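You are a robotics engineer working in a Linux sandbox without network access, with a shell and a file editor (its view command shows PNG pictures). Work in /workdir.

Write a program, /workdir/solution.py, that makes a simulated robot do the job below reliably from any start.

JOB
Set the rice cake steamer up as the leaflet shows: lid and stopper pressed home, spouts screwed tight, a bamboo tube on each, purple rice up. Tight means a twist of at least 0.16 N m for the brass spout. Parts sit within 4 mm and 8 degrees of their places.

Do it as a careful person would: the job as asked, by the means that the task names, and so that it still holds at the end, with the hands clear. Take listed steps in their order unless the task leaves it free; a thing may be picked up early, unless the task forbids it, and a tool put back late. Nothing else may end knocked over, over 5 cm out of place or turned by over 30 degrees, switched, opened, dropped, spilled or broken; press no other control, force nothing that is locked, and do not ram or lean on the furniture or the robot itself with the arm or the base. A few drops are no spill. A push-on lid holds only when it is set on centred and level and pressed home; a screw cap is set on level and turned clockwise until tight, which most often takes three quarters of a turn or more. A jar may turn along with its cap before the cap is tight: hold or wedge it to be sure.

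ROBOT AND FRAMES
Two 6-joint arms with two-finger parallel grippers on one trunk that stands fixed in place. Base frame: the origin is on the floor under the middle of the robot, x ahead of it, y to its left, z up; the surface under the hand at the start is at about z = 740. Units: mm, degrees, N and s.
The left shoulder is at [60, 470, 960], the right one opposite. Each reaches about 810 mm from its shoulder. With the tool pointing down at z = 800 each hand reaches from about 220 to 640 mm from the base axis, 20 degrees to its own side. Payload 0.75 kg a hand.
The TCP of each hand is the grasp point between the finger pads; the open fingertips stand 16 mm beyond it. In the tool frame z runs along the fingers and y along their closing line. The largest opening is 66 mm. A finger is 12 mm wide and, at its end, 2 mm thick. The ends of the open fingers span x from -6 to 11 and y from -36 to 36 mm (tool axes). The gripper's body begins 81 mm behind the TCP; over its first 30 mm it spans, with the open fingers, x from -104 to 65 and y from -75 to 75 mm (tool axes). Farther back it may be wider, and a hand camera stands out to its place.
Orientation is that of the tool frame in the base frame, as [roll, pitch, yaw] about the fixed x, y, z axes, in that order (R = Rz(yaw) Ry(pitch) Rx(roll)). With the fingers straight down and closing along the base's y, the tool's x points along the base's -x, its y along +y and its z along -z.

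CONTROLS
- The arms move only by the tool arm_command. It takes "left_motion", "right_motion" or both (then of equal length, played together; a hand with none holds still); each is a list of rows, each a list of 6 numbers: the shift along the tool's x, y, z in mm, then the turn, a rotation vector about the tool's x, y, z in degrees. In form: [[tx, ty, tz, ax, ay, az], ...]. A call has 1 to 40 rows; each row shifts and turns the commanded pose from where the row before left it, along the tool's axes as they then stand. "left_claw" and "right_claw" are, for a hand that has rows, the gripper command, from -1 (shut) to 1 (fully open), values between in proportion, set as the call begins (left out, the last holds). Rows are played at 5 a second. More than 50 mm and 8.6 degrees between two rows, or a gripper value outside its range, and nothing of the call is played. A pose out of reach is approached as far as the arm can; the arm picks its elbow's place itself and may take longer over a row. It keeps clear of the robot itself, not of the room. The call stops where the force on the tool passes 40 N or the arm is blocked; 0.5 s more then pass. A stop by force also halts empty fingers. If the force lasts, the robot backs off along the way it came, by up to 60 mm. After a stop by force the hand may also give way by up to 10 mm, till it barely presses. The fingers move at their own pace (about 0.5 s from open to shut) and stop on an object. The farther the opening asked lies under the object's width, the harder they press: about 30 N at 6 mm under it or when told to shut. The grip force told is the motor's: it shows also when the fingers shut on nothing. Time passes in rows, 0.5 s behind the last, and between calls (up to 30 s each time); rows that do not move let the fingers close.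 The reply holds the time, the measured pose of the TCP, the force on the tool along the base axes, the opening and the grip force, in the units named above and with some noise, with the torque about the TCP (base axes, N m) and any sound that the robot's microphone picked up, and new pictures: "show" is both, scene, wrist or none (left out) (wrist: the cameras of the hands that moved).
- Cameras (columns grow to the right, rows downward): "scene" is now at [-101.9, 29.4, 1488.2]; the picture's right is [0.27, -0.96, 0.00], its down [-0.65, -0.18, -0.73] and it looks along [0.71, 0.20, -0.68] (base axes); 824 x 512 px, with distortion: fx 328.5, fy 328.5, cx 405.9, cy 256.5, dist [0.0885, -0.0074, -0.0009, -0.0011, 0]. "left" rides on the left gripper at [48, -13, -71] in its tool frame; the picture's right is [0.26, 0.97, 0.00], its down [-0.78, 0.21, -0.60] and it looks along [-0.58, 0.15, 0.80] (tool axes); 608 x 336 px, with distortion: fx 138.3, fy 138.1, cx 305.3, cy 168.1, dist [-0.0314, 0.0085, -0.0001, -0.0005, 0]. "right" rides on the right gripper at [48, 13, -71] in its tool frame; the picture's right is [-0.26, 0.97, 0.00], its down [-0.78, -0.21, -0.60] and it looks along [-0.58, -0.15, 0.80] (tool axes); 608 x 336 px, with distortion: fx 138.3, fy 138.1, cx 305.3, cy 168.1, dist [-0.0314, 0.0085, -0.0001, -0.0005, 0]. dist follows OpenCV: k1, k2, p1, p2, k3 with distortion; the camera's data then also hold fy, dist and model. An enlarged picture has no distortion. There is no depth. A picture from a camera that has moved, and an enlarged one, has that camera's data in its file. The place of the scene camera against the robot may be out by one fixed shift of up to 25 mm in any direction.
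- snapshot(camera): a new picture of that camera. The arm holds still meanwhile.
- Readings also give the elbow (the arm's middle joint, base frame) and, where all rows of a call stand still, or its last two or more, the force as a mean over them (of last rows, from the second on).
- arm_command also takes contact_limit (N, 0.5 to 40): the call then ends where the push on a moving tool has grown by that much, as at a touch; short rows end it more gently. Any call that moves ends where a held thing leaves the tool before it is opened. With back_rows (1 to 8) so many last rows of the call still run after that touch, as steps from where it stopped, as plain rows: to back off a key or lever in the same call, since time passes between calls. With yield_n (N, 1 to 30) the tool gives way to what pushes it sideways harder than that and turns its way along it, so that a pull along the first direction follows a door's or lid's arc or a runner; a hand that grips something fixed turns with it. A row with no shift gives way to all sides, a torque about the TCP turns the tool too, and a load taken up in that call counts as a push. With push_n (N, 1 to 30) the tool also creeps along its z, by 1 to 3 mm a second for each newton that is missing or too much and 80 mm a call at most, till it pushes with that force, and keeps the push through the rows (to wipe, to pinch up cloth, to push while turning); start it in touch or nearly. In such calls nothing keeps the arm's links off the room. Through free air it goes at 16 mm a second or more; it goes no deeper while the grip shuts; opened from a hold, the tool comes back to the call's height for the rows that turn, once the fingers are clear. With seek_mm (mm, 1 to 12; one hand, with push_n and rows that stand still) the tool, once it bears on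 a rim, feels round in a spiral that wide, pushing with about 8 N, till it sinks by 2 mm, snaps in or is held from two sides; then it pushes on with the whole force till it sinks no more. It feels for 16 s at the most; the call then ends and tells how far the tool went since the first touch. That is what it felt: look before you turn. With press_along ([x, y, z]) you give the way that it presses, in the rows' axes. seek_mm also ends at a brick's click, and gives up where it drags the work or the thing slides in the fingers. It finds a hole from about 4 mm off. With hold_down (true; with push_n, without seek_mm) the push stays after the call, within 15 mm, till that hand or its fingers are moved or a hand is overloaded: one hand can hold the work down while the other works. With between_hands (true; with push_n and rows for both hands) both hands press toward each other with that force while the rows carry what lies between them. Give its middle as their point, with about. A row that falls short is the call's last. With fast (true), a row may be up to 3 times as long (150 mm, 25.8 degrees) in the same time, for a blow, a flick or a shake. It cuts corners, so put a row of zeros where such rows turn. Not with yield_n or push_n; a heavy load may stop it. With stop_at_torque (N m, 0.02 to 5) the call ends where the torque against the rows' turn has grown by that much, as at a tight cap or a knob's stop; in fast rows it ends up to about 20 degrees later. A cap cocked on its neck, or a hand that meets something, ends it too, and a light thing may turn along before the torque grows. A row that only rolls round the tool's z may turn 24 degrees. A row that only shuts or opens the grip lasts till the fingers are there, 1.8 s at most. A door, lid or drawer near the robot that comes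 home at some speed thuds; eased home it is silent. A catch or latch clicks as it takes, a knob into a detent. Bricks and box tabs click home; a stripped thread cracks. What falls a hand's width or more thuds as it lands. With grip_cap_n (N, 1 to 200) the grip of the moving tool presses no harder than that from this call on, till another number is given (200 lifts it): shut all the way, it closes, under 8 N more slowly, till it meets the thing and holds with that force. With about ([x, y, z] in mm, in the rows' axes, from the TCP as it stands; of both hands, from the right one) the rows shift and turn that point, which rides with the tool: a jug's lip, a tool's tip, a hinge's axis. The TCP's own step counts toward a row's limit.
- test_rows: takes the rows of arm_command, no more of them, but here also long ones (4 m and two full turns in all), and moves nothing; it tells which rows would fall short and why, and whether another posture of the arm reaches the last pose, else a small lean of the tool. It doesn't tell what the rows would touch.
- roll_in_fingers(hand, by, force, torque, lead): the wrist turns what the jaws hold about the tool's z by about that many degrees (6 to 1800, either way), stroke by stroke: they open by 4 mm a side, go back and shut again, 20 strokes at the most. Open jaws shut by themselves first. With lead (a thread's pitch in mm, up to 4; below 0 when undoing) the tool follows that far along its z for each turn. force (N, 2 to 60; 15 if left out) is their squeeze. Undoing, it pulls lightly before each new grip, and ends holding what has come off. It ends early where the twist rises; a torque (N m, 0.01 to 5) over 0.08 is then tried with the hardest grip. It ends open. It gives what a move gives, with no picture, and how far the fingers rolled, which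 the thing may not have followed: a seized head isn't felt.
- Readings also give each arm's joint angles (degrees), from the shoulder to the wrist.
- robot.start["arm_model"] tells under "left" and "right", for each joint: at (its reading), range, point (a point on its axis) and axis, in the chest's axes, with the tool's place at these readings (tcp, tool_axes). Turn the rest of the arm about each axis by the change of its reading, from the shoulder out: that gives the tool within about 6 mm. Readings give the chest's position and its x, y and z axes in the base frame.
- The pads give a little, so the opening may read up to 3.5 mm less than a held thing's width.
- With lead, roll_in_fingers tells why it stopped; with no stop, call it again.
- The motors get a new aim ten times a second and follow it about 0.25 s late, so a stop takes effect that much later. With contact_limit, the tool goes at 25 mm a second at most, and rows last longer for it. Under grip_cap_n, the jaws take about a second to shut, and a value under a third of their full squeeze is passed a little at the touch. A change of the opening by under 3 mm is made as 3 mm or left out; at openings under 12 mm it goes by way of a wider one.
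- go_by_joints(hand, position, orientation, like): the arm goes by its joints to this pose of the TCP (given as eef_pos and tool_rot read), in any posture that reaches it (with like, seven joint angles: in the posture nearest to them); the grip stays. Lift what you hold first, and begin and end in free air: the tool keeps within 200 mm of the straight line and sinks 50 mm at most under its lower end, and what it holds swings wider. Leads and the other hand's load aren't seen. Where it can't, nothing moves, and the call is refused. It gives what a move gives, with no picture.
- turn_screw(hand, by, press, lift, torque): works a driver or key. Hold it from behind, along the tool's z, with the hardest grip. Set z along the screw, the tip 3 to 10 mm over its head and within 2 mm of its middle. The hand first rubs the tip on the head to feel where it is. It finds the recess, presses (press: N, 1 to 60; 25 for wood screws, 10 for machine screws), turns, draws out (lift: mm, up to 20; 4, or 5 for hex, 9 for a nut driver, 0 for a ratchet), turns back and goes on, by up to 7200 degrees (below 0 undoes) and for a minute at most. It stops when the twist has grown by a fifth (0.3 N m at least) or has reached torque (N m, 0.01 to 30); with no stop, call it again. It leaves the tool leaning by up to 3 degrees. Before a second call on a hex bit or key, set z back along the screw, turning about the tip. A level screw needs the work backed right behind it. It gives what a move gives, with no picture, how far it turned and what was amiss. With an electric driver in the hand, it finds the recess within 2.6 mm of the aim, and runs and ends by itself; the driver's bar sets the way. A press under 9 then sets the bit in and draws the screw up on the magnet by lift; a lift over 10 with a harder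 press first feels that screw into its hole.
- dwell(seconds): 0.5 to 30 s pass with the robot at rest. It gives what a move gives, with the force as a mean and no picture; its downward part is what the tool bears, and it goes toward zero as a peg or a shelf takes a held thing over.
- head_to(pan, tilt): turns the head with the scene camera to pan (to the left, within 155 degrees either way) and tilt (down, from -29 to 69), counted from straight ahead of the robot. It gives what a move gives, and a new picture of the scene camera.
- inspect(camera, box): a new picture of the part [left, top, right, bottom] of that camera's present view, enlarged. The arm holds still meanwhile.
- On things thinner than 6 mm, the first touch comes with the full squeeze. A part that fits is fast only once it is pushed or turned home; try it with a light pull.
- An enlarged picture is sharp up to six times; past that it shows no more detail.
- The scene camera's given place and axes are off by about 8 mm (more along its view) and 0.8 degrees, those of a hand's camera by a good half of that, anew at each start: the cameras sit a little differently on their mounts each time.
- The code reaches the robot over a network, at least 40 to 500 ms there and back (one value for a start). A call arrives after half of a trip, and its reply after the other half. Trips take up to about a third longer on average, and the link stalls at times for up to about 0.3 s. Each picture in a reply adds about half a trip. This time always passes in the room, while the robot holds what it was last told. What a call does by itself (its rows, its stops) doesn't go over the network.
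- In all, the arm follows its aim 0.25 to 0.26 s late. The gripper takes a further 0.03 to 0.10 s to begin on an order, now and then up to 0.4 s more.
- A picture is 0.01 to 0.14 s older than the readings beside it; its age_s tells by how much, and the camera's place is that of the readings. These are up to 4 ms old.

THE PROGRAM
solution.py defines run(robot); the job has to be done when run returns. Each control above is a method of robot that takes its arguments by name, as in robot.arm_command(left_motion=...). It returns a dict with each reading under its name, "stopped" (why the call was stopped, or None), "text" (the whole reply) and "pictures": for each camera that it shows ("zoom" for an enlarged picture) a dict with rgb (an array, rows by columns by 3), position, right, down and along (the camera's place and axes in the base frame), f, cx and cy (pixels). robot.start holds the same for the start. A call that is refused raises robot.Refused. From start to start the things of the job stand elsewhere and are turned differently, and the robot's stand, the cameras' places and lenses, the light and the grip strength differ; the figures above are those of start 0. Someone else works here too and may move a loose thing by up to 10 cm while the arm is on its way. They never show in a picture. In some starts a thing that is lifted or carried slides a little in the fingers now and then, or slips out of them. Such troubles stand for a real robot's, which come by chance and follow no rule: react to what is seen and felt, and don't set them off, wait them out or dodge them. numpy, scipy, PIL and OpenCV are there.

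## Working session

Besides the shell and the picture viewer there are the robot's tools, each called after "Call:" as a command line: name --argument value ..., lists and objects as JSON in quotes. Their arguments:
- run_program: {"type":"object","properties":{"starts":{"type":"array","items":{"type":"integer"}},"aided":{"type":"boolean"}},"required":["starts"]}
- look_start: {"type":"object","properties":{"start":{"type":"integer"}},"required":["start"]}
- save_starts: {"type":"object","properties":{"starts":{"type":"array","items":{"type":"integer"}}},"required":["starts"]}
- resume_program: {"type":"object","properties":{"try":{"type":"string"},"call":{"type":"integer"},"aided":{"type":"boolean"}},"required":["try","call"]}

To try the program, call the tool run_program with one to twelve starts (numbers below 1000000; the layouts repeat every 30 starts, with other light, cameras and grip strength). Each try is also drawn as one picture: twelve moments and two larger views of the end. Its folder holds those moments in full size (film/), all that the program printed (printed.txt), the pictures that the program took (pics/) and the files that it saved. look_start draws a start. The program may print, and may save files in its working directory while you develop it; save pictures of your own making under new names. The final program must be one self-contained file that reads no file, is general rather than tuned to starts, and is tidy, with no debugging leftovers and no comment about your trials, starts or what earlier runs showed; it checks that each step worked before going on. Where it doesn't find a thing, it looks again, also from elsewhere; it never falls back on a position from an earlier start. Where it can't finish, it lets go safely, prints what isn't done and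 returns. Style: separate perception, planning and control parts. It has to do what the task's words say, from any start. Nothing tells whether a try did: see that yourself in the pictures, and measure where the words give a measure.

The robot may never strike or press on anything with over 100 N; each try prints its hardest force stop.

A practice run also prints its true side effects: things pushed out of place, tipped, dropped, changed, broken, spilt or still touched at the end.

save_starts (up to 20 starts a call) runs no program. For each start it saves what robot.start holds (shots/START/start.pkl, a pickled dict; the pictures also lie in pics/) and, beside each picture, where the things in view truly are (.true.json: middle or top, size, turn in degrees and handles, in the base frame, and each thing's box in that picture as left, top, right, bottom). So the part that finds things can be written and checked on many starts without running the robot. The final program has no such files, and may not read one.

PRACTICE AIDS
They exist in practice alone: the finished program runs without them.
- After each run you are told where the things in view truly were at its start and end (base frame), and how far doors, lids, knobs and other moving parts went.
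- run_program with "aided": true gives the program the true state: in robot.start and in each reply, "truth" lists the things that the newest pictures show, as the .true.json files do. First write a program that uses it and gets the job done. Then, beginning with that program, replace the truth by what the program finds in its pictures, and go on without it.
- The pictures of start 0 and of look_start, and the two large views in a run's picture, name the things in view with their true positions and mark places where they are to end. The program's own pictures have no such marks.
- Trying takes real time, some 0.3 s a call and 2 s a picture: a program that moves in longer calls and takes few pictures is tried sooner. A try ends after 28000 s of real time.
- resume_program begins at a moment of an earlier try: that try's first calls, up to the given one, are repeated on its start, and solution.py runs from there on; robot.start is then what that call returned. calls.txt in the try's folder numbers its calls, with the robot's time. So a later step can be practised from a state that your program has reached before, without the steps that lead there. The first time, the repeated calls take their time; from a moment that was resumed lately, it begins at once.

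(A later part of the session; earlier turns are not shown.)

```bash
cd /workdir; cat src/10_geometry.py src/20_models.py
```

```text
"""Sets up the rice cake steamer: lid, three spouts, stopper, three bamboo tubes.

The file has six parts: geometry, the models of the robot and of the things,
perception, planning, control, and the job itself. Units are mm, degrees, N and s;
a pose is a 4 x 4 matrix, and most helpers also take whole arrays of them.
"""
import itertools

import cv2
import numpy as np
from scipy.linalg import block_diag
from scipy.spatial import ConvexHull
from scipy.spatial.transform import Rotation


class Setback(Exception):
    """A step did not work; the caller may look again and repeat it."""


# ======================================================================== geometry

UP = np.array([0.0, 0.0, 1.0])


def turn(axis, degrees):
    a = np.radians(np.asarray(degrees, float))
    T = np.zeros(a.shape + (4, 4)) + np.eye(4)
    i, j = (axis + 1) % 3, (axis + 2) % 3
    T[..., i, i] = T[..., j, j] = np.cos(a)
    T[..., j, i], T[..., i, j] = np.sin(a), -np.sin(a)
    return T


def rx(degrees):
    return turn(0, degrees)


def ry(degrees):
    return turn(1, degrees)


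def rz(degrees):
    return turn(2, degrees)


def shift(x=0.0, y=0.0, z=0.0):
    p = np.stack(np.broadcast_arrays(x, y, z), -1)
    T = np.zeros(p.shape[:-1] + (4, 4)) + np.eye(4)
    T[..., :3, 3] = p
    return T


def inv(T):
    return np.linalg.inv(T)


def apply(T, points):
    return np.asarray(points, float) @ np.swapaxes(T[..., :3, :3], -1, -2) + T[..., None, :3, 3]


def norm(v):
    return np.linalg.norm(v, axis=-1)


def unit(v):
    return v / (norm(v)[..., None] + 1e-12)


def wrap(degrees, period=360.0):
    return (degrees + period / 2) % period - period / 2


def bearing(v):
    return np.degrees(np.arctan2(v[..., 1], v[..., 0]))


def lean(T):
    """Angle between a pose's z axis and the vertical."""
    return np.degrees(np.arccos(np.clip(T[..., 2, 2], -1, 1)))


def from_step(step):
    """Pose of a shift followed by a rotation vector."""
    T = shift(*step[:3])
    T[:3, :3] = Rotation.from_rotvec(np.array(step[3:], float), degrees=True).as_matrix()
    return T


def to_step(T):
    return np.r_[T[:3, 3], Rotation.from_matrix(T[:3, :3]).as_rotvec(degrees=True)]


def cross_matrix(v):
    return np.cross(np.eye(3), v)


def adjoint(T):
    """Rewrites a small step along a pose's own axes as a step of the parent frame."""
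    R = T[:3, :3]
    return np.block([[R, np.radians(cross_matrix(T[:3, 3]) @ R)], [np.zeros((3, 3)), R]])


def between(A, B, count):
    """Poses on the straight way from A (left out) to B."""
    step = to_step(inv(A) @ B)
    return np.array([A @ from_step(step * (i + 1) / count) for i in range(count)])


def combinations(*values):
    return [grid.ravel() for grid in np.meshgrid(*values, indexing="ij")]


# ===================================================================== robot model

SIDES = {"left": 1.0, "right": -1.0}
UPPER_ARM, FOREARM, HAND = np.array([60.0, 0.0, 300.0]), 300.0, 199.8
JOINT_AXES = (2, 1, 1, 2, 1, 2)
# Working ranges. The elbow and the wrist stay bent, away from their singular postures.
JOINT_RANGE = np.array([[-120, 120], [-70, 68], [26, 155], [-170, 170], [14, 122], [-173, 173]], float)
FULL_GAP = 66.0


def shoulder(side):
    return np.array([60.0, 470.0 * SIDES[side], 960.0])


def joint_frames(side, q):
    """The frames of the six joints, and last that of the tool."""
    q = np.asarray(q, float)
    links = [shift(*shoulder(side)), shift(), shift(*UPPER_ARM), shift(z=FOREARM), shift(), shift()]
    frames, T = [], np.eye(4)
    for j, link in enumerate(links):
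        T = T @ link @ turn(JOINT_AXES[j], q[..., j])
        frames.append(T)
    return frames + [T @ shift(z=HAND)]


def tool_pose(side, q):
    return joint_frames(side, q)[-1]


def solve_joints(side, T):
    """Joint angles for a tool pose; out of reach, the elbow comes out straight."""
    wrist = T[..., :3, 3] - HAND * T[..., :3, 2] - shoulder(side)
    upper, knee = norm(UPPER_ARM), np.arctan2(UPPER_ARM[0], UPPER_ARM[2])
    bend = np.arccos(np.clip((norm(wrist) ** 2 - upper ** 2 - FOREARM ** 2) / (2 * upper * FOREARM), -1, 1))
    q0 = bearing(wrist)
    q1 = np.degrees(np.arctan2(norm(wrist[..., :2]), wrist[..., 2]) - knee
                    - np.arctan2(FOREARM * np.sin(bend), upper + FOREARM * np.cos(bend)))
    q2 = np.degrees(bend + knee)
    M = ry(-q1 - q2) @ rz(-q0) @ T
    return np.stack([q0, q1, q2, bearing(M[..., :3, 2]), lean(M), bearing(M[..., 2, :3] * [-1, 1, 1])], -1)


def joint_room(q):
    """Degrees left to the nearest end of a joint's working range."""
    return np.minimum(q - JOINT_RANGE[:, 0], JOINT_RANGE[:, 1] - q).min(-1)


def joint_torques(frames, point, force):
    """What each joint has to give (N m) for a force (N) at a point."""
    return np.array([np.cross(point - T[:3, 3], force) @ T[:3, axis] / 1000
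                     for T, axis in zip(frames, JOINT_AXES)])


def gravity_torques(side, q):
    frames = joint_frames(side, q)
    links = [(1, 0.7 * UPPER_ARM, 0.8), (2, [0, 0, 165], 0.75), (5, [-10, 0, 75], 0.8)]
    return sum(joint_torques(frames, apply(frames[j], [centre])[0], -9.81 * mass * UP) * (np.arange(6) <= j)
               for j, centre, mass in links)


def finger_corners(gap, sign):
    """Corners of one finger in the tool frame."""
    sections = [(16, -2.5, 9, 2.5), (-45, -13, 26, 22), (-81, -18, 32, 30)]
    return np.array([[x, sign * (gap / 2 + y), z]
                     for z, x0, x1, thick in sections for x in (x0, x1) for y in (0, thick)])


def finger_edges(gap):
    """The fingers' edges that stand out in the hand's own camera."""
    edges = []
    for sign in (1, -1):
        y = gap / 2
        back, front, outer = [-1.6, y + 0.12, 16], [8.3, y + 0.12, 16], [8.3, y + 2.02, 16]
        edges += [np.array(edge) * [1, sign, 1] for edge in
                  ([back, [-23.4, y + 6.3, -45]], [back, front], [outer, [16.63, y + 19.58, -24.6]])]
    return np.array(edges)


def palm_balls(side):
    """Balls (x, y, z, radius) in the tool frame that cover the gripper's body and cameras."""
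    rail = [[x, y, -95, 18] for x in (-16, 16) for y in (-60, -36, -12, 12, 36, 60)]
    motor = [[0, 0, z, 38] for z in (-130, -165, -200)]
    spare_camera = [[-80, 0, -103, 29], [-78, 0, -125, 27], [-50, 0, -128, 16]]
    camera = [[55, -14 * SIDES[side], -78, 14], [40, -11 * SIDES[side], -92, 9]]
    return np.array(rail + motor + spare_camera + camera, float)


def finger_balls(gap):
    rows = [(14, (-3, 2.5, 8), 2), (7, (-2.5, 3, 9), 3.2), (-2, (-2, 10), 4.6), (-13, (-2, 11), 6.5),
            (-27, (-1, 13), 9), (-45, (-1, 16), 12), (-66, (-2, 18), 15)]
    return np.array([[x, sign * (gap / 2 + r), z, r] for z, xs, r in rows for x in xs for sign in (1, -1)])


def limb_balls(frames):
    """Centres of balls along the upper arm and the forearm, and their radii."""
    upper = apply(frames[1], [[0, 0, z] for z in (0, 75, 150, 225, 290)])
    lower = apply(frames[2], [[0, 0, z] for z in (0, 50, 100, 150, 200, 250)])
    return np.concatenate([upper, lower], -2), np.array([55, 40, 40, 40, 45, 50, 40, 32, 32, 42, 46.0])


# ==================================================================== thing models

TABLE = 740.0


class Lathe:
    """A solid of revolution: its profile (radius, height) and the circles that show as edges."""

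    def __init__(self, profile, rings=(), at=(0, 0)):
        self.at, self.rings = np.array([*at, 0.0]), rings
        profile = np.array(profile, float)
        self.bands = [(*a, *b) for a, b in zip(profile[:-1], profile[1:]) if b[1] > a[1]]

    def outline(self, eye, step):
        """Points on the edges seen from the eye, and the edges' directions there."""
        eye, pieces = eye - self.at, [np.zeros((0, 6))]
        for r, z in self.rings:
            a = np.linspace(0, 2 * np.pi, int(np.clip(2 * np.pi * r / step, 12, 160)), endpoint=False)
            pieces.append(np.c_[r * np.cos(a), r * np.sin(a), z + 0 * a, -np.sin(a), np.cos(a), 0 * a])
        for r0, z0, r1, z1 in self.bands:
            count = int(min(np.hypot(r1 - r0, z1 - z0) / step, 40))
            cosine = (r0 + (r1 - r0) * (eye[2] - z0) / (z1 - z0)) / (norm(eye[:2]) + 1e-9)
            if count == 0 or abs(cosine) > 0.98:
                continue
            for a in bearing(eye) + np.degrees(np.arccos(cosine)) * np.array([1, -1]):
                pieces.append(line_points(*apply(rz(a), [[r0, 0, z0], [r1, 0, z1]]), count))
        return np.vstack(pieces) + [*self.at, 0, 0, 0]

    def hides(self, points, eye, grow):
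        p, d = points - self.at, eye - points
        d[:, 2] += 1e-6 * (np.abs(d[:, 2]) < 1e-7)
        hidden = np.zeros(len(p), bool)
        for r0, z0, r1, z1 in self.bands:
            ta, tb = (z0 - p[:, 2]) / d[:, 2], (z1 - p[:, 2]) / d[:, 2]
            first, last = np.maximum(np.minimum(ta, tb), 0.7 / norm(d)), np.minimum(np.maximum(ta, tb), 1)
            slope = (r1 - r0) / (z1 - z0)
            r, dr = r0 + grow + slope * (p[:, 2] - z0), slope * d[:, 2]
            a = (d[:, :2] ** 2).sum(1) - dr ** 2
            b = (p[:, :2] * d[:, :2]).sum(1) - r * dr
            c = (p[:, :2] ** 2).sum(1) - r ** 2
            nearest = np.clip(-b / np.where(np.abs(a) < 1e-9, 1e-9, a), first, last)
            hidden |= (first < last) & (np.min([t * (a * t + 2 * b) + c for t in (first, last, nearest)], 0) < 0)
        return hidden

    def distance(self, points):
        radius, z = norm(points[..., :2] - self.at[:2]), points[..., 2]
        return np.min([box_distance(radius - max(r0, r1), np.maximum(z0 - z, z - z1))
                       for r0, z0, r1, z1 in self.bands], 0)

    def balls(self):
        out = []
        for r0, z0, r1, z1 in self.bands:
            r = max(r0, r1)
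            size = min(r, max((z1 - z0) / 2, 3), 20)
            around = apply(rz(np.linspace(0, 360, int(2 + 6 * (r - size) / max(size, 7)))[1:]), [[r - size, 0, 0]])
            heights = np.linspace(min(z0 + size, z1), max(z1 - size, z0), 1 + int((z1 - z0) / size / 1.2))
            out += [[*(p[0] + self.at + z * UP), size] for p in around for z in heights]
        return out


class Rod:
    """A round bar between two points; with no radius, a bare edge."""

    def __init__(self, a, b, radius=0.0):
        self.a, self.b, self.radius = np.array(a, float), np.array(b, float), radius

    def outline(self, eye, step):
        count = int(np.clip(norm(self.b - self.a) / step, 3, 30))
        aside = self.radius * unit(np.cross(self.b - self.a, eye - self.a))
        return np.vstack([line_points(self.a + s * aside, self.b + s * aside, count)
                          for s in ((1, -1) if self.radius else (0,))])

    def hides(self, points, eye, grow):
        return np.zeros(len(points), bool)

    def distance(self, points):
        d = self.b - self.a
        along = np.clip((points - self.a) @ d / (d @ d), 0, 1)
        return norm(points - self.a - along[..., None] * d) - self.radius

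    def balls(self):
        return [[*p, self.radius] for p in np.linspace(self.a, self.b, 4)]


class Block:
    """A box along the axes of its thing."""

    def __init__(self, low, high):
        self.low, self.high = np.array(low, float), np.array(high, float)

    def outline(self, eye, step):
        return np.zeros((0, 6))

    def hides(self, points, eye, grow):
        return np.zeros(len(points), bool)

    def distance(self, points):
        return box_distance(*np.moveaxis(np.maximum(self.low - points, points - self.high), -1, 0))


class TrayWall(Block):
    """One wall of a tray; its edge against the table is the top or, seen from outside, the foot."""

    def __init__(self, outward, reach, half_length):
        self.frame, self.reach, self.half_length = rz(outward), reach, half_length
        corners = apply(self.frame, [[reach - 6, -half_length, 0], [reach, half_length, 14]])
        super().__init__(corners.min(0), corners.max(0))

    def outline(self, eye, step):
        z = 2 if eye @ self.frame[:3, 0] > self.reach + 20 else 14
        ends = apply(self.frame, [[self.reach, s * (self.half_length - 20), z] for s in (1, -1)])
        return line_points(*ends, int(np.clip(self.half_length / step, 6, 40)))


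class Board:
    """A board that leans back along x on a stand; the middle of its lower edge is the origin."""

    def __init__(self, width, length, tilt, depth):
        self.frame, self.half_width, self.length, self.depth = ry(tilt), width / 2, length, depth

    def outline(self, eye, step):
        w, h = self.half_width, self.length
        ends = apply(self.frame, [[0, -w, 0], [0, w, 0], [0, w, h], [0, -w, h], [0, -w, 0]])
        return np.vstack([line_points(a, b, 25) for a, b in zip(ends, ends[1:])])

    def hides(self, points, eye, grow):
        return apply(inv(self.frame), points)[:, 0] > 5 + np.maximum(np.abs(points[:, 1]) - self.half_width, 0) * 9

    def distance(self, points):
        local = apply(inv(self.frame), points)
        return box_distance(np.maximum(-local[..., 0], points[..., 0] - self.depth),
                            np.abs(local[..., 1]) - self.half_width, local[..., 2] - self.length)


def line_points(a, b, count):
    t = (np.arange(count)[:, None] + 0.5) / count
    return np.c_[a + t * (b - a), np.tile(unit(b - a), (count, 1))]


def box_distance(*overshoots):
    over = np.array(overshoots)
    return np.sqrt((np.maximum(over, 0) ** 2).sum(0)) + np.minimum(over.max(0), 0)


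class Kind:
    """A kind of thing. Its origin is the middle of its foot when it stands upright.

    paints names its colours, and probes are points that show one of them from any side;
    turns are the headings that look different, lying is the lean of its axis and the
    height of its middle when it lies on its side, and pitch is the step of a search."""

    def __init__(self, name, height, radius, pieces, paints=(), probes=(), turns=(0,), lying=None, pitch=3.0):
        self.name, self.height, self.radius, self.pieces = name, height, radius, pieces
        self.paints, self.probes, self.turns, self.lying, self.pitch = paints, probes, turns, lying, pitch
        self.size = np.hypot(height / 2, radius)

    def resting(self, headings, tilt, level):
        """Poses with the middle at a level over the origin."""
        return shift(z=level) @ rz(headings) @ ry(tilt) @ shift(z=-self.height / 2)

    def rests(self):
        """The ways in which it may rest on a level floor."""
        if self.lying is None:
            return rz(self.turns)
        return np.vstack([rz(self.turns), self.resting([0], 180, self.height / 2),
                          self.resting(np.arange(0, 360, 15), *self.lying)])

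    def distance(self, points):
        return np.min([piece.distance(points) for piece in self.pieces], 0)

    def balls(self):
        return np.array([ball for piece in self.pieces for ball in piece.balls()])


def boiler_handles():
    path = [(76, 25.5, 86), (105, 18.5, 86), (105, -18.5, 86), (76, -25.5, 86)]
    return [Rod(*apply(rz(a), path[i:i + 2]), 4.0) for a in (0, 180) for i in range(3)]


def tray_pieces():
    walls = [TrayWall(90 * i, *sizes) for i, sizes in enumerate([(120, 135), (135, 120)] * 2)]
    return walls + [Block((-120, -135, 0), (120, 135, TRAY_FLOOR))]


def on_axis(*heights):
    return np.outer(heights, UP)


TRAY_FLOOR = 4.0
TRAY_PROBES = np.array(combinations([-105, -50, 50, 105], [-120, -60, 60, 120], [TRAY_FLOOR])).T
LID_TOP, LID_SEAT, STUD_TOP = 12.0, 96.0, 22.4
STUDS = [55.2 * rz(90 + a)[:2, 0] for a in (0, 120, 240)]
PEGS = [(x, 60) for x in (-70, 0, 70)]
NUT_TOP, CORK_PLUG = 12.0, 12.0

BOILER = Kind("boiler", 105, 78, [
    Lathe([(75, 0), (78.3, 3), (78.3, 105.5)], [(78.3, 105.5), (75.8, 105.5), (76.4, 0), (79.2, 30), (79.2, 63.5)]),
    *boiler_handles()], turns=np.arange(0, 180, 30), pitch=6)
LID = Kind("lid", 40, 81, [
    Lathe([(73, 0), (73, 9.5), (81, 9.5), (81, 12), (13.7, 12), (13.7, 40)],
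          [(81, 12), (81, 9.5), (13.7, 12), (13.7, 40), (9, 39.5)]),
    *[Lathe([(6.6, 12), (6.6, 20.5), (5, 22.4)], [(3.8, 22.4), (6.6, 12)], at) for at in STUDS]],
    turns=np.arange(0, 120, 4), pitch=6)
CORK = Kind("stopper", 29, 14, [
    Lathe([(8, 0), (9.2, 12), (13.6, 12), (14, 14), (14, 25), (11, 29)], [(11, 29), (14, 25), (13.6, 12), (8, 0)])],
    ["cork"], on_axis(10, 14, 18, 22, 26), lying=(90, 14))
SPOUT = Kind("spout", 40, 15, [
    Lathe([(15, 0), (15, 12), (10.6, 12), (10.6, 31.5), (7.6, 40)],
          [(15, 0), (15, 12), (10.6, 12), (7.6, 40), (5.6, 40)])],
    ["brass", "gleam"], on_axis(2, 8, 14, 20, 26, 32), lying=(102, 13))
TUBE = Kind("tube", 150, 18.3, [
    Lathe([(16.5, 0), (16.5, 42), (18.3, 43), (18.3, 116.5), (16.5, 117.5), (16.5, 150)],
          [(16.5, 0), (18.3, 42), (16.5, 117.5), (16.5, 150), (12, 150)])],
    ["sleeve", "bamboo", "rice"], on_axis(*range(3, 150, 16)), lying=(90, 18.3), pitch=4)
BLUE_TRAY = Kind("blue tray", 14, 180, tray_pieces(), ["blue"], TRAY_PROBES, np.arange(-180, 0, 5), pitch=8)
GREEN_TRAY = Kind("green tray", 22, 180, tray_pieces() + [Lathe([(10.5, 4), (10.5, 22)], at=at) for at in PEGS],
                  ["green"], TRAY_PROBES, np.arange(-180, 0, 5), pitch=8)
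LEAFLET = Kind("leaflet", 260, 290, [Board(420, 300, 30, 195)], turns=np.arange(-21, 22, 3), pitch=9)
FLAT = (BLUE_TRAY, GREEN_TRAY)

# Colours as the logarithms of red over green and green over blue, and their spreads.
PAINTS = {"cork": (0.62, 0.26, 0.13, 0.11), "sleeve": (0.78, 0.0, 0.2, 0.12), "bamboo": (0.14, 0.52, 0.1, 0.16),
          "rice": (0.39, -0.53, 0.2, 0.2), "brass": (0.18, 1.6, 0.17, 0.45), "gleam": (0.25, 1.0, 0.15, 0.2),
          "blue": (-0.28, -0.4, 0.13, 0.15), "green": (-0.39, 0.3, 0.14, 0.15)}
```

```bash
cd /workdir; cat src/50_control.py src/60_job.py
```

```text
# ========================================================================= control

def claw_for(gap):
    return float(np.clip(2 * gap / FULL_GAP - 1, -1, 1))


class Arm:
    """Drives one soft arm. The aim is set ahead of the wanted posture by the joints' sag and friction."""
    FRICTION = np.array([0.2, 1.07, 0.52, 0.25, 0.3, 0.33])     # degrees of lag in either direction
    SAG = np.array([0, -0.19, -0.08, 0, 0, 0])                  # degrees per N m of the arm's weight
    STIFFNESS = np.array([2.0, 4.5, 4.0, 1.0, 1.9, 0.25])       # N m per degree
    WRIST = [3, 4]

    def __init__(self, robot, world, side):
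        self.robot, self.world, self.side, self.hand = robot, world, side, world.hands[side]
        self.aim, self.aim_known = self.hand.posture.q + self.sag(self.hand.posture.q), False
        self.lag = np.array([-self.FRICTION, self.FRICTION])     # learnt lag when going back and forth

    def sag(self, q):
        return self.SAG * gravity_torques(self.side, q)

    def reading(self, name):
        return np.array(self.world.reply[f"{self.side}_{name}"])

    def resting_aim(self, q):
        return q + self.sag(q) + self.lag.mean(0)

    def as_read(self, joints):
        return joints - self.hand.posture.deviation(joints)

    def anchor(self):
        """Sets the aim anew where it is not known exactly. The hand has to be in free air."""
        self.aim, self.aim_known = self.resting_aim(self.hand.posture.q), True
        T, q = tool_pose(self.side, self.aim), self.aim * np.where(np.isin(range(6), (0, 3, 5)), -SIDES[self.side], 1)
        self.world.note(self.robot.go_by_joints(
            hand=self.side, position=T[:3, 3].tolist(), like=np.insert(q, 2, 0).tolist(),
            orientation=Rotation.from_matrix(T[:3, :3]).as_euler("xyz", degrees=True).tolist()))

    def play(self, aims, gap=None, **options):
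        """Plays aims (joint angles), five a second; gives the reason if the robot stopped early."""
        rows, ends = [], []
        for aim in aims:
            last = ends[-1] if ends else self.aim
            step = to_step(inv(tool_pose(self.side, last)) @ tool_pose(self.side, aim))
            count = 1 + int(max(norm(step[:3]) / 46, norm(step[3:]) / 8, np.abs(aim - last).max() / 8))
            for end in np.linspace(last, aim, count + 1)[1:]:
                rows.append(to_step(inv(tool_pose(self.side, last)) @ tool_pose(self.side, end)).tolist())
                ends.append(last := end)
        if gap is not None:
            options[self.side + "_claw"] = claw_for(gap)
        size = int(np.ceil(len(rows) / np.ceil(len(rows) / 40)))
        for first in range(0, len(rows), size):
            reply = self.robot.arm_command(**{self.side + "_motion": rows[first:first + size]}, **options)
            self.world.note(reply)
            if reply["stopped"]:
                self.aim, self.aim_known = self.resting_aim(self.hand.posture.q), False
                return reply["stopped"]
            self.aim = ends[first:first + size][-1]
        return None

    def follow(self, path, speed=150.0, gap=None, learn=True):
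        """Runs along true joint postures at about that speed, and comes to rest without pressing."""
        start = self.hand.posture.q
        path = self.timed(np.array([start] + [self.as_read(joints) for joints in path]), speed)
        middle, half = self.lag.mean(0), (self.lag[1] - self.lag[0]) / 2
        ways = np.clip(np.diff(path, axis=0) * (len(path) - 1) / (0.12 * half), -1, 1)
        aims = [q + self.sag(q) + middle + way * half for q, way in zip(path[1:], ways)]
        stopped = self.play(aims + [aims[-1], self.resting_aim(path[-1])], gap)
        if stopped:
            raise Setback(f"the {self.side} arm was stopped: {stopped}")
        if learn and self.aim_known:
            moved = (np.abs(ways[-1]) == 1) & (np.abs(path[-1] - start) > 0.15 * half)
            self.lag[(ways[-1] > 0).astype(int), range(6)] += moved * np.clip(0.6 * (path[-1] - self.hand.posture.q),
                                                                              -0.3, 0.3)
            self.lag[1] = np.maximum(self.lag[1], self.lag[0] + 0.4 * self.FRICTION)

    def timed(self, path, speed):
        """Resamples a path at five postures a second, easing in and out."""
        tools = tool_pose(self.side, path)
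        lengths = np.max([norm(np.diff(tools[:, :3, 3], axis=0)), 4.5 * np.abs(np.diff(path, axis=0)).max(1)], 0)
        along = np.r_[0, np.cumsum(lengths + 1e-6)]
        count = int(along[-1] / (speed / 5))
        count += 1 + min(3, count + int(along[-1] > 4))
        paces = np.minimum(np.minimum(np.arange(count) + 1, count - np.arange(count)), 3)
        stations = np.r_[0, np.cumsum(paces)] / paces.sum() * along[-1]
        return np.array([np.interp(stations, along, column) for column in path.T]).T

    def straight_path(self, T):
        step = to_step(inv(self.hand.pose) @ T)
        path = self.hand.joints_for(between(self.hand.pose, T, 2 + int(max(norm(step[:3]) / 5, norm(step[3:]) / 2))))
        if joint_room(path).min() < min(joint_room(self.hand.joints) - 1, -8) or path[:, 2].min() < 15 \
                or np.abs(np.diff(path, axis=0, prepend=[self.hand.joints])).max() > 30:
            raise Setback(f"out of the {self.side} arm's reach")
        return path

    def line(self, T, speed=60.0, gap=None, learn=True):
        self.follow(self.straight_path(T), speed, gap, learn)

    def settle(self, T, tolerance=1.5):
        """Goes to a nearby pose in free air and corrects until it is reached."""
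        for _ in range(4):
            step = to_step(inv(self.hand.pose) @ T)
            if norm(step[:3]) < tolerance and norm(step[3:]) < tolerance:
                break
            self.line(T, 40)

    def bend(self, joints, free, point, wanted, axes=(0, 1)):
        """Changes only some joints, so that a point of the tool frame gets to a place along some base axes."""
        steps, axes = np.eye(6)[free], list(axes)
        for _ in range(2):
            places = apply(self.hand.pose_at(np.vstack([joints, joints + steps])), [point])[:, 0, axes]
            J = (places[1:] - places[0]).T
            joints = joints + np.linalg.solve(J.T @ J + 0.3 * np.eye(len(free)), J.T @ (wanted[axes] - places[0])) @ steps
        return joints

    def trim(self, point, wanted, tolerance=0.4):
        """Brings a point of the tool frame over a place by the wrist, whose joints hardly stick."""
        for _ in range(5):
            if norm((wanted - apply(self.hand.pose, [point])[0])[:2]) < tolerance:
                break
            step = self.bend(self.hand.joints, self.WRIST, point, wanted) - self.hand.joints
            self.play([self.aim + np.clip(0.85 * step, -1, 1)])

    def dip(self, point, wanted):
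        """Lowers a point of the tool frame to a place. The elbow, whose play would lead it aside, stays still."""
        path, free = [self.hand.joints], [1, *self.WRIST]
        for station in np.linspace(apply(self.hand.pose, [point])[0], wanted, 5)[1:]:
            path.append(self.bend(path[-1], free, point, station, (0, 1, 2)))
        self.follow(path[1:], 12, learn=False)

    def swivel(self, point, rolls, offsets=0.0, **options):
        """Rolls the tool about a point of its frame, and moves that point sideways, by the wrist alone."""
        start, half = self.hand.joints, (self.lag[1] - self.lag[0]) / 2
        stations = apply(self.hand.pose, [point]) + np.zeros((len(rolls), 3)) + offsets
        path = np.array([self.bend(start + roll * np.eye(6)[5], self.WRIST, point, station)
                         for roll, station in zip(rolls, stations)]) - start
        leads = half * np.clip(np.diff(path, axis=0, prepend=0) / 0.03, -1, 1) * np.isin(range(6), self.WRIST)
        return self.play([*(self.aim + path + leads), self.aim + path[-1], self.aim + path[-1]], **options)

    def roll_to(self, point, angle, **options):
        """Rolls the last joint to an angle, about a point of the tool frame."""
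        by = angle - self.hand.posture.q[5]
        return self.swivel(point, np.linspace(0, by, 2 + int(abs(by) / 7.5))[1:], **options)

    def stir(self, point, radius):
        """Moves a point of the tool frame round a level spiral and back to its middle."""
        phase = np.linspace(0, 1, 33)[1:]
        radii = radius * np.minimum(phase / 0.6, np.minimum(1, (1 - phase) / 0.1))
        self.swivel(point, 0 * phase, radii[:, None] * rz(1080 * phase)[:, :3, 0])

    def press(self, T, force, rows=5, **options):
        """Aims at a pose and, beyond it, for a force (base axes) on what the hand bears on."""
        joints = self.hand.joints_for(T)
        frames = joint_frames(self.side, joints)
        torques = joint_torques(frames, frames[-1][:3, 3], np.asarray(force, float))
        half = (self.lag[1] - self.lag[0]) / 2
        aim = self.resting_aim(self.as_read(joints)) + torques / self.STIFFNESS \
            + half * np.clip(torques / self.STIFFNESS / (0.5 * half), -1, 1)
        return self.play([*np.linspace(self.aim, aim, rows + 1)[1:], aim, aim, aim], **options)

    def relax(self):
        self.play(np.linspace(self.aim, self.resting_aim(self.hand.posture.q), 3)[1:])

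    def grip(self, gap):
        self.play([self.aim] * 3, gap)
        return self.hand.gap



# ============================================================================= job

class Job:
    """The leaflet's steps in their order. What to do next is always read off the belief."""
    MOST_STEPS, MOST_SETBACKS = 80, 20

    def __init__(self, robot):
        self.robot, self.world = robot, World(robot)
        self.surveyor, self.planner = Surveyor(self.world), Planner(self.world)
        self.workers = {side: Worker(robot, self.world, self.planner, side) for side in SIDES}
        self.unsure, self.inspected, self.calibrated = True, False, False

    def run(self):
        setbacks = 0
        for _ in range(self.MOST_STEPS):
            try:
                if self.unsure:
                    self.take_stock()
                if self.advance():
                    self.inspected, self.planner.variety = False, 0.0
                elif self.inspected:
                    print("The steamer is set up.")
                    return
                else:
                    self.unsure = True
            except (Setback, self.robot.Refused) as problem:
                print("Setback:", problem)
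                setbacks, self.unsure = setbacks + 1, True
                self.planner.variety = min(self.planner.variety + 1.0, 4.0)
                if setbacks > self.MOST_SETBACKS:
                    break
        self.give_up()

    def advance(self):
        """Does the next step; tells whether there was one."""
        lid = self.world.one(LID)
        if not lid.fitted:
            self.close_lid(lid, self.world.one(BOILER))
            return True
        studs = sorted(STUDS, key=lambda stud: -norm(apply(lid.pose, [[*stud, 0]])[0] - shoulder("right")))
        sockets = [Place(lid, shift(*stud, LID_TOP) @ rz(ALL_ROUND), STUD_TOP - LID_TOP) for stud in studs]
        open_sockets = [socket for socket in sockets if not getattr(self.seated(SPOUT, socket, 8), "fitted", False)]
        if open_sockets:
            if not self.pull_closer(lid, open_sockets):
                self.fit_spout(lid, min(open_sockets, key=lambda socket: self.seated(SPOUT, socket, 8) is None))
            return True
        if not self.world.one(CORK).fitted:
            self.fit_stopper(lid, self.world.one(CORK))
            return True
        nozzles = [Place(lid, shift(z=NUT_TOP) @ socket.poses, SPOUT.height - NUT_TOP) for socket in sockets]
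        tubes = [self.seated(TUBE, nozzle, 3.5) for nozzle in nozzles]
        for tube in self.world.all(TUBE):
            tube.fitted = tube in tubes
            tube.attach(lid) if tube.fitted else None
        if None in tubes:
            self.fit_tube(nozzles[tubes.index(None)])
        return None in tubes

    def seated(self, kind, place, height):
        """The thing of a kind that stands at a place, at most so high over it."""
        for thing in self.world.all(kind):
            offset = place.offset(thing)
            if norm(offset[:2]) < 4 and -6 < offset[2] < height and lean(thing.pose) < 8 and not self.holder(thing):
                return thing
        return None

    def holder(self, thing):
        return next((worker for worker in self.workers.values() if worker.hand.held is thing), None)

    def loose(self, kind):
        things = [thing for thing in self.world.all(kind) if not thing.fitted]
        if not things:
            raise Setback(f"a {kind.name} is not to be seen")
        return things

    def use(self, side):
        """One arm works at a time; the other keeps out of the way."""
        self.workers["left" if side == "right" else "right"].park()
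        return self.workers[side]

    def take_stock(self):
        """Clears the view, checks all that is known and searches for what is not."""
        for worker in self.workers.values():
            worker.withdraw()
        if self.world.head is None:
            self.world.aim_head()
        self.surveyor.survey()
        if not self.calibrated:
            self.use("right").calibrate([self.world.one(GREEN_TRAY), self.world.one(BOILER)])
            self.use("left").calibrate([self.world.one(BOILER), self.world.one(LID)])
            self.calibrated = True
        for point in self.surveyor.hiding_places():
            side = "left" if point[1] > 0 else "right"
            if any(self.surveyor.missing(kind) for kind in (TUBE, SPOUT, CORK)) and not self.workers[side].hand.held:
                self.surveyor.find_small(self.use(side).peer(point), 450)
        self.unsure, self.inspected = False, True

    def bring(self, things, place, sides, grips=None):
        """Gets one of some things over a place, clearing the way first where need be.
        Gives the worker that holds it and the chosen pose of the place."""
        for side, worker in self.workers.items():
            if worker.hand.held in things and np.isfinite(worker.placing_costs(place).min()):
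                return worker, self.use(side).bring(place)
            if worker.hand.held is not None:
                self.use(side).put_aside()
        for side in sides:
            worker = self.use(side)
            for _ in range(6):
                plan = self.planner.next_move(worker.hand, things, place, grips)
                if not plan:
                    break
                worker.take(plan)
                worker.lift()
                if plan.place is place:
                    return worker, worker.bring(place)
                worker.set_down(worker.bring(plan.place))
        raise Setback(f"there is no way to take the {things[0].kind.name}")

    def close_lid(self, lid, boiler):
        """Puts the lid on as drawn, with a stud square to the handles, and presses it home."""
        studs = np.c_[STUDS, np.zeros(3)]
        turn = min((0, 60), key=lambda a: self.planner.boiler_move(apply(boiler.pose @ rz(a), studs))[1])
        rim = Place(boiler, shift(z=LID_SEAT) @ rz(turn + np.arange(0, 360, 120)), BOILER.height - LID_SEAT)
        worker, rim = self.bring([lid], rim, ("left", "right"))
        worker.push_fit(rim)

    def pull_closer(self, lid, sockets):
        """Slides the boiler nearer if the hand could not stand upright over a stud; tells whether it did."""
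        studs = np.array([socket.targets[0, :3, 3] for socket in sockets])
        if norm((studs - shoulder("left"))[:, :2]).max() < UPRIGHT_REACH + 4:
            return False
        move = self.planner.boiler_move(studs)[0]
        if norm(move) < 10:
            return False
        for side, worker in self.workers.items():
            if worker.hand.held is not None:
                self.use(side).put_aside()
        worker = self.use("left")
        plan = self.planner.plan(worker.hand, lid, Place(None, shift(*move)[None] @ lid.pose))
        if not plan:
            raise Setback("the boiler is out of reach")
        worker.take(plan)
        worker.drag(move)
        worker.back_off()
        worker.sight(lid, 30)
        return True

    def fit_spout(self, lid, socket):
        """Screws a spout onto a stud. Only the left hand can stand upright over the studs,
        so the right one first sets the spout down on the lid, between them."""
        left, spout = self.workers["left"], self.seated(SPOUT, socket, 8)
        if spout is not None:
            plan = self.planner.plan(self.use("left").hand, spout, None, [NUT_GRIP])
            if not plan:
                raise Setback("the spout on its stud is out of reach")
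            left.reach(spout, NUT_GRIP, plan.grasp)
        else:
            ready = [spout for spout in self.loose(SPOUT) if self.ready(spout, socket)]
            if not ready:
                gaps = rz([30, 150, 270]) @ shift(52, 0, LID_TOP)
                gaps = gaps[norm((lid.pose @ gaps)[:, :2, 3] - shoulder("left")[:2]) < UPRIGHT_REACH + 6]
                place = Place(lid, (gaps[:, None] @ rz(ALL_ROUND)).reshape(-1, 4, 4))
                worker, place = self.bring(self.loose(SPOUT), place, ("right", "left"))
                worker.set_down(place)
                self.use("left")
                return
            socket = self.bring(ready, socket, ("left",), [NUT_GRIP])[1]
            left.insert(socket, 5, 2.5)
            spout = left.release(lid)
        left.screw(spout, socket)

    def ready(self, spout, socket):
        """Whether the left hand has a spout by its nut, or can take it so."""
        left = self.workers["left"]
        if self.holder(spout):
            return self.holder(spout) is left and left.grip is NUT_GRIP
        return spout.upright and bool(self.planner.plan(left.hand, spout, socket, [NUT_GRIP]))

    def fit_stopper(self, lid, cork):
        neck = Place(lid, shift(z=LID.height - CORK_PLUG) @ rz(ALL_ROUND), CORK_PLUG)
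        worker, neck = self.bring([cork], neck, ("left", "right"))
        worker.push_fit(neck)

    def fit_tube(self, nozzle):
        worker, nozzle = self.bring(self.loose(TUBE), nozzle, ("right", "left"))
        worker.insert(nozzle, 0.0, 3.0)
        tube = worker.release(nozzle.base)
        worker.back_off()
        worker.sight(tube)

    def give_up(self):
        """Puts down what is held, clears the hands, and tells what is not done."""
        for worker in self.workers.values():
            for action in (worker.withdraw, worker.put_aside, worker.park):
                try:
                    action()
                except (Setback, self.robot.Refused) as problem:
                    print("Setback:", problem)
        for kind in (LID, SPOUT, CORK, TUBE):
            fitted = sum(thing.fitted for thing in self.world.known if thing.kind is kind)
            if fitted < Surveyor.CENSUS[kind]:
                print(f"Not done: {kind.name}, {fitted} of {Surveyor.CENSUS[kind]} fitted.")


def run(robot):
    Job(robot).run()
```

```bash
cd /workdir; cat src/55_skills.py
```

```text
class Worker:
    """One arm's skills: going somewhere, taking a thing, and putting it in its place."""
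    STROKE = 160.0              # the last joint rolls between minus and plus this angle when it screws
    TIGHT = 0.21                # N m beyond the wrist's own friction

    def __init__(self, robot, world, planner, side):
        self.world, self.planner, self.side = world, planner, side
        self.arm, self.hand = Arm(robot, world, side), world.hands[side]
        self.grip, self.origin = None, None     # the last grip, and the pose at which its thing was taken

    def route(self, T, gap=None):
        if not self.arm.aim_known:
            self.arm.anchor()
        return self.planner.route(self.hand, self.hand.joints_for(T), max(gap or 0.0, self.hand.gap))

    def travel(self, T, gap=None):
        self.arm.follow(self.route(T, gap), gap=gap)

    def approach(self, goal, thing, gap=None):
        """Travels to a goal near a thing, and makes sure on the way that the thing is still there."""
        path = self.route(goal(), gap)
        far = np.flatnonzero(norm(self.hand.pose_at(path)[:, :3, 3] - goal()[:3, 3]) > 90)
        if thing is not None and len(far) > 1:
            self.arm.follow(path[:far[-1] + 1], gap=gap)
            self.sight(thing, 30)
            path = self.route(goal(), gap)
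        self.arm.follow(path, gap=gap)

    def park(self):
        """Goes out of the way and out of the scene camera's view. A held thing keeps its lean."""
        spot = shift(290, 450 * SIDES[self.side], 1060)
        if self.hand.held is None:
            T = spot @ tool_down()
        else:
            attitude = shift(*-self.hand.pose[:3, 3]) @ self.hand.pose
            xs, headings = combinations([0, 60, 120, 180], ALL_ROUND)
            tools = spot @ shift(xs, -60 * SIDES[self.side]) @ rz(headings) @ attitude
            costs = self.planner.cost(self.hand, tools[:, None], self.hand.gap) + xs / 100
            T = tools[costs.argmin()] if np.isfinite(costs.min()) else self.hand.pose
        if norm(to_step(inv(self.hand.pose) @ T)) > 30:
            self.travel(T)

    def withdraw(self):
        """Gets clear after a setback. What is still held stays in the fingers."""
        self.arm.relax()
        if self.hand.held is not None and self.hand.gap < self.grip.width - 6:
            self.let_go().lost = True
        if self.hand.held is None and self.grip is not None and self.hand.gap < self.grip.opening - 3:
            self.arm.grip(self.grip.opening)
        if self.hand.held is not None or self.planner.clearance(self.hand, self.hand.joints, self.hand.gap) < 15:
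            away = self.hand.pose @ shift(z=-HOVER) if self.hand.held is None else shift(z=LIFT) @ self.hand.pose
            tools = between(self.hand.pose, away, 4)
            for T in tools[joint_room(self.hand.joints_for(tools)) > -5][-1:]:
                self.arm.line(T, learn=False)
        self.park()

    def calibrate(self, things):
        """Learns how the arm and its camera truly stand from its own fingers and from views of some things."""
        self.world.look(self.side, [self.hand.fingers], 10)
        for thing in things:
            self.peer(thing.middle, 400)

    def peer(self, point, margin=130.0):
        """Takes the hand's camera to where it sees a point well; gives the views that it got."""
        T = self.planner.viewpoint(self.hand, point)
        if T is None:
            return []
        self.travel(T)
        view = self.world.view(self.side, point[None], margin)
        self.world.register(view, self.world.all(BOILER, LID, SPOUT, CORK, TUBE, *FLAT))
        return [view]

    def sight(self, thing, margin=20.0):
        """Looks at a thing with the hand's camera, or else the head's. It is given up if it fits in neither."""
        tried = False
        for name in (self.side, "scene"):
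            if self.world.shown(self.world.expected_view(name), thing) > 0.25:
                tried = True
                if thing in self.world.look(name, [thing], margin, self.world.all(BOILER, LID, SPOUT, CORK, TUBE)):
                    return
        if tried:
            (thing.chain[-1] if thing.fitted else thing).lost = True
            raise Setback(f"the {thing.kind.name} is not where it was")

    def in_hand(self):
        """The held thing's pose in the tool frame."""
        return inv(self.hand.pose) @ self.hand.held.pose

    def over(self, place, height):
        """The tool pose that has the held thing at some height over its place."""
        return shift(z=height) @ place.targets[0] @ inv(self.in_hand())

    def reach(self, thing, grip, grasp):
        """Brings the open fingers round a thing."""
        self.grip = grip
        self.approach(lambda: thing.pose @ grasp @ shift(z=-HOVER), thing, grip.opening)
        for back in (HOVER, HOVER / 2):
            self.arm.settle(thing.pose @ grasp @ shift(z=-back), 3.0)
            self.sight(thing)
        self.arm.line(thing.pose @ grasp)
        self.arm.settle(thing.pose @ grasp)

    def squeeze(self, thing):
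        gap = self.arm.grip(0)
        if abs(gap + 1 - self.grip.width) > 3.5:
            thing.doubt([4, 4, 1, 2, 2, 5], shift(*thing.middle))
            raise Setback(f"the fingers closed to {gap:.0f} mm on the {thing.kind.name}")

    def take(self, plan):
        """Grips a thing. If it is fitted to another, that one is held by it."""
        thing = plan.thing
        self.reach(thing, plan.grip, plan.grasp)
        self.squeeze(thing)
        self.hand.held, self.origin = thing.chain[-1] if thing.fitted else thing, thing.pose
        self.hand.held.attach(self.hand.tool)
        self.hand.held.doubt([1, 4, 1, 4, 2, 4], self.hand.pose)
        for height, sigma in ((self.grip.height, 0.3), (self.grip.height + 20, 0.5)):
            across = apply(inv(self.grip.tool), on_axis(height))[0, 1]
            self.world.expect(thing, height, 1, across, sigma, self.hand.tool)

    def lift(self):
        self.arm.line(shift(z=LIFT) @ self.hand.pose, learn=False)
        self.check_hold()

    def check_hold(self):
        """Sees how the thing sits in the fingers now; it may have slid."""
        thing = self.hand.held
        for camera, slide in ((self.side, 2), (self.side, 7), ("scene", 2)):
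            thing.doubt([slide, 0.2, slide, 0.5, 2 * slide, 0.5], self.hand.pose)
            if self.hand.gap > self.grip.width - 6 and self.world.look(camera, [thing], 5 * slide):
                return
        raise Setback(f"the {thing.kind.name} is not as it was in the fingers")

    def placing_costs(self, place):
        tools = place.targets @ inv(self.in_hand())
        return self.planner.placing_costs(self.hand, tools, self.grip.opening, place.entry, margin=-3)

    def bring(self, place):
        """Carries the held thing to just over a place; gives the one of its poses that was chosen."""
        costs, thing = self.placing_costs(place), self.hand.held
        if not np.isfinite(costs.min()):
            raise Setback(f"the {thing.kind.name} cannot be placed as it is held")
        place = place.only(costs.argmin())
        self.approach(lambda: self.over(place, place.entry + OVER), place.base)
        self.check_hold()
        if place.base is not None:
            self.sight(place.base)
        self.arm.line(self.over(place, place.entry + 5), learn=False)
        if place.entry:
            thing.doubt([1, 0.1, 1, 0.2, 2, 0.2], self.hand.pose)
            steamer = self.world.group(place.base.chain[-1])
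            self.world.look(self.side, [thing], 30, steamer)
            self.world.look("scene", [place.base, thing], 15, steamer)
            self.arm.settle(self.over(place, place.entry + 5), 3.0)
            self.arm.trim(self.in_hand()[:3, 3], place.targets[0, :3, 3])
        return place

    def lower(self, place, height):
        self.arm.dip(self.in_hand()[:3, 3], place.targets[0, :3, 3] + height * UP)

    def set_down(self, place):
        self.lower(place, -1)
        thing = self.release(place.base)
        self.back_off()
        self.sight(thing)

    def put_aside(self):
        """Puts down what is held, in the way it rested before."""
        if self.hand.held is not None:
            targets = self.planner.aside(self.hand, self.hand.held, self.origin)
            self.set_down(self.bring(Place(None, targets if len(targets) else self.origin[None])))

    def insert(self, place, height, slack):
        """Lowers the held thing into its place, to some height over it. If it sticks on the rim, it feels round."""
        thing = self.hand.held
        self.lower(place, max(height, place.entry - 8))
        for radius in (3, 5, None):
            if height + 1 < place.offset(thing)[2] < place.entry - 4:
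                self.lower(place, height)
            if place.offset(thing)[2] > height + slack:
                self.arm.press(shift(z=-2) @ self.hand.pose, -2 * UP, 2)
            if place.offset(thing)[2] <= height + slack:
                return
            if radius:
                self.arm.stir(self.in_hand()[:3, 3], radius)
        raise Setback(f"the {thing.kind.name} does not go in")

    def push_fit(self, place):
        """Inserts the held thing and presses it home."""
        self.world.sounds.clear()
        self.insert(place, 3.0, 3.0)
        home = self.press_home()
        thing = self.release(place.base)
        if home:
            self.world.seat(thing, place)
        self.back_off()
        self.sight(thing)
        if not home:
            raise Setback(f"the {thing.kind.name} did not snap home")

    def press_home(self):
        """Presses straight down, harder and harder, until something snaps."""
        for force in (12, 18, 24, 30, 36, 44):
            if "snap" in self.world.sounds or self.arm.press(self.hand.pose, -force * UP, 3):
                break
        self.arm.relax()
        return "snap" in self.world.sounds

    def drag(self, move):
        """Slides the held boiler over the table, bearing a part of its weight."""
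        boiler, start = self.hand.held, self.hand.pose
        try:
            self.arm.line(shift(*move, 6) @ start, 40, learn=False)
            self.arm.line(shift(*move, -1) @ start, 20, learn=False)
        finally:
            self.let_go()
            boiler.put(shift(*boiler.middle[:2], TABLE) @ rz(bearing(boiler.pose[:3, 0])), [5, 5, 0.5, 0.3, 0.3, 6])

    def let_go(self, base=None):
        """In the belief, the held thing no longer rides with the hand."""
        thing, self.hand.held = self.hand.held, None
        thing.attach(base)
        return thing

    def release(self, base=None):
        """Opens the fingers; the thing drops a little and rights itself."""
        thing = self.let_go(base)
        thing.doubt([1.5, 1.5, 2, 3, 3, 3], shift(*thing.pose[:3, 3]))
        self.arm.grip(self.grip.opening)
        return thing

    def back_off(self):
        if self.hand.gap < self.grip.opening - 3:
            self.arm.grip(self.grip.opening)
        self.arm.line(self.hand.pose @ shift(z=-HOVER), learn=False)

    def screw(self, spout, socket):
        """Turns a spout that sits between the open fingers clockwise, stroke by stroke, until it is tight."""
        pivot = np.array([PAD_MIDDLE, 0, 10])
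        for stroke in range(7):
            self.arm.roll_to(pivot, -self.STROKE)
            self.sight(spout, 45)
            if norm(socket.offset(spout)[:2]) > 4 or socket.offset(spout)[2] > 9:
                raise Setback("the spout is not on its stud")
            self.arm.trim(pivot, spout.pose[:3, 3], 0.6)
            self.squeeze(spout)
            self.arm.press(self.hand.pose, -(4 + stroke) * UP, 2)
            tight = False
            for _ in range(4):
                if tight or not self.arm.roll_to(pivot, self.STROKE, stop_at_torque=0.08):
                    break
                tight = self.tighten(pivot)
            self.arm.relax()
            self.arm.grip(self.grip.opening)
            spout.doubt([0.3, 0.3, 1.5, 1, 1, 0], shift(*spout.middle))
            spout.chain[-1].doubt([1.5, 1.5, 0, 0, 0, 1], shift(*spout.middle))
            if tight:
                self.sight(spout, 45)
                self.world.seat(spout, socket)
                self.back_off()
                return
        raise Setback("the spout does not get tight")

    def tighten(self, pivot):
        """Turns on in small steps while the twist grows; tells whether it came up to the mark."""
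        for step in range(20):
            if self.hand.posture.q[5] > self.STROKE + 10:
                break
            self.arm.swivel(pivot, [1.0, 2.0])
            if self.twist() > self.TIGHT + 0.06:
                return True
            if step > 3 and self.twist() < 0.1:
                break
        return False

    def twist(self):
        """The torque with which the hand turns clockwise about its own axis."""
        return -self.arm.reading("ft_torque") @ self.hand.pose[:3, 2]
```

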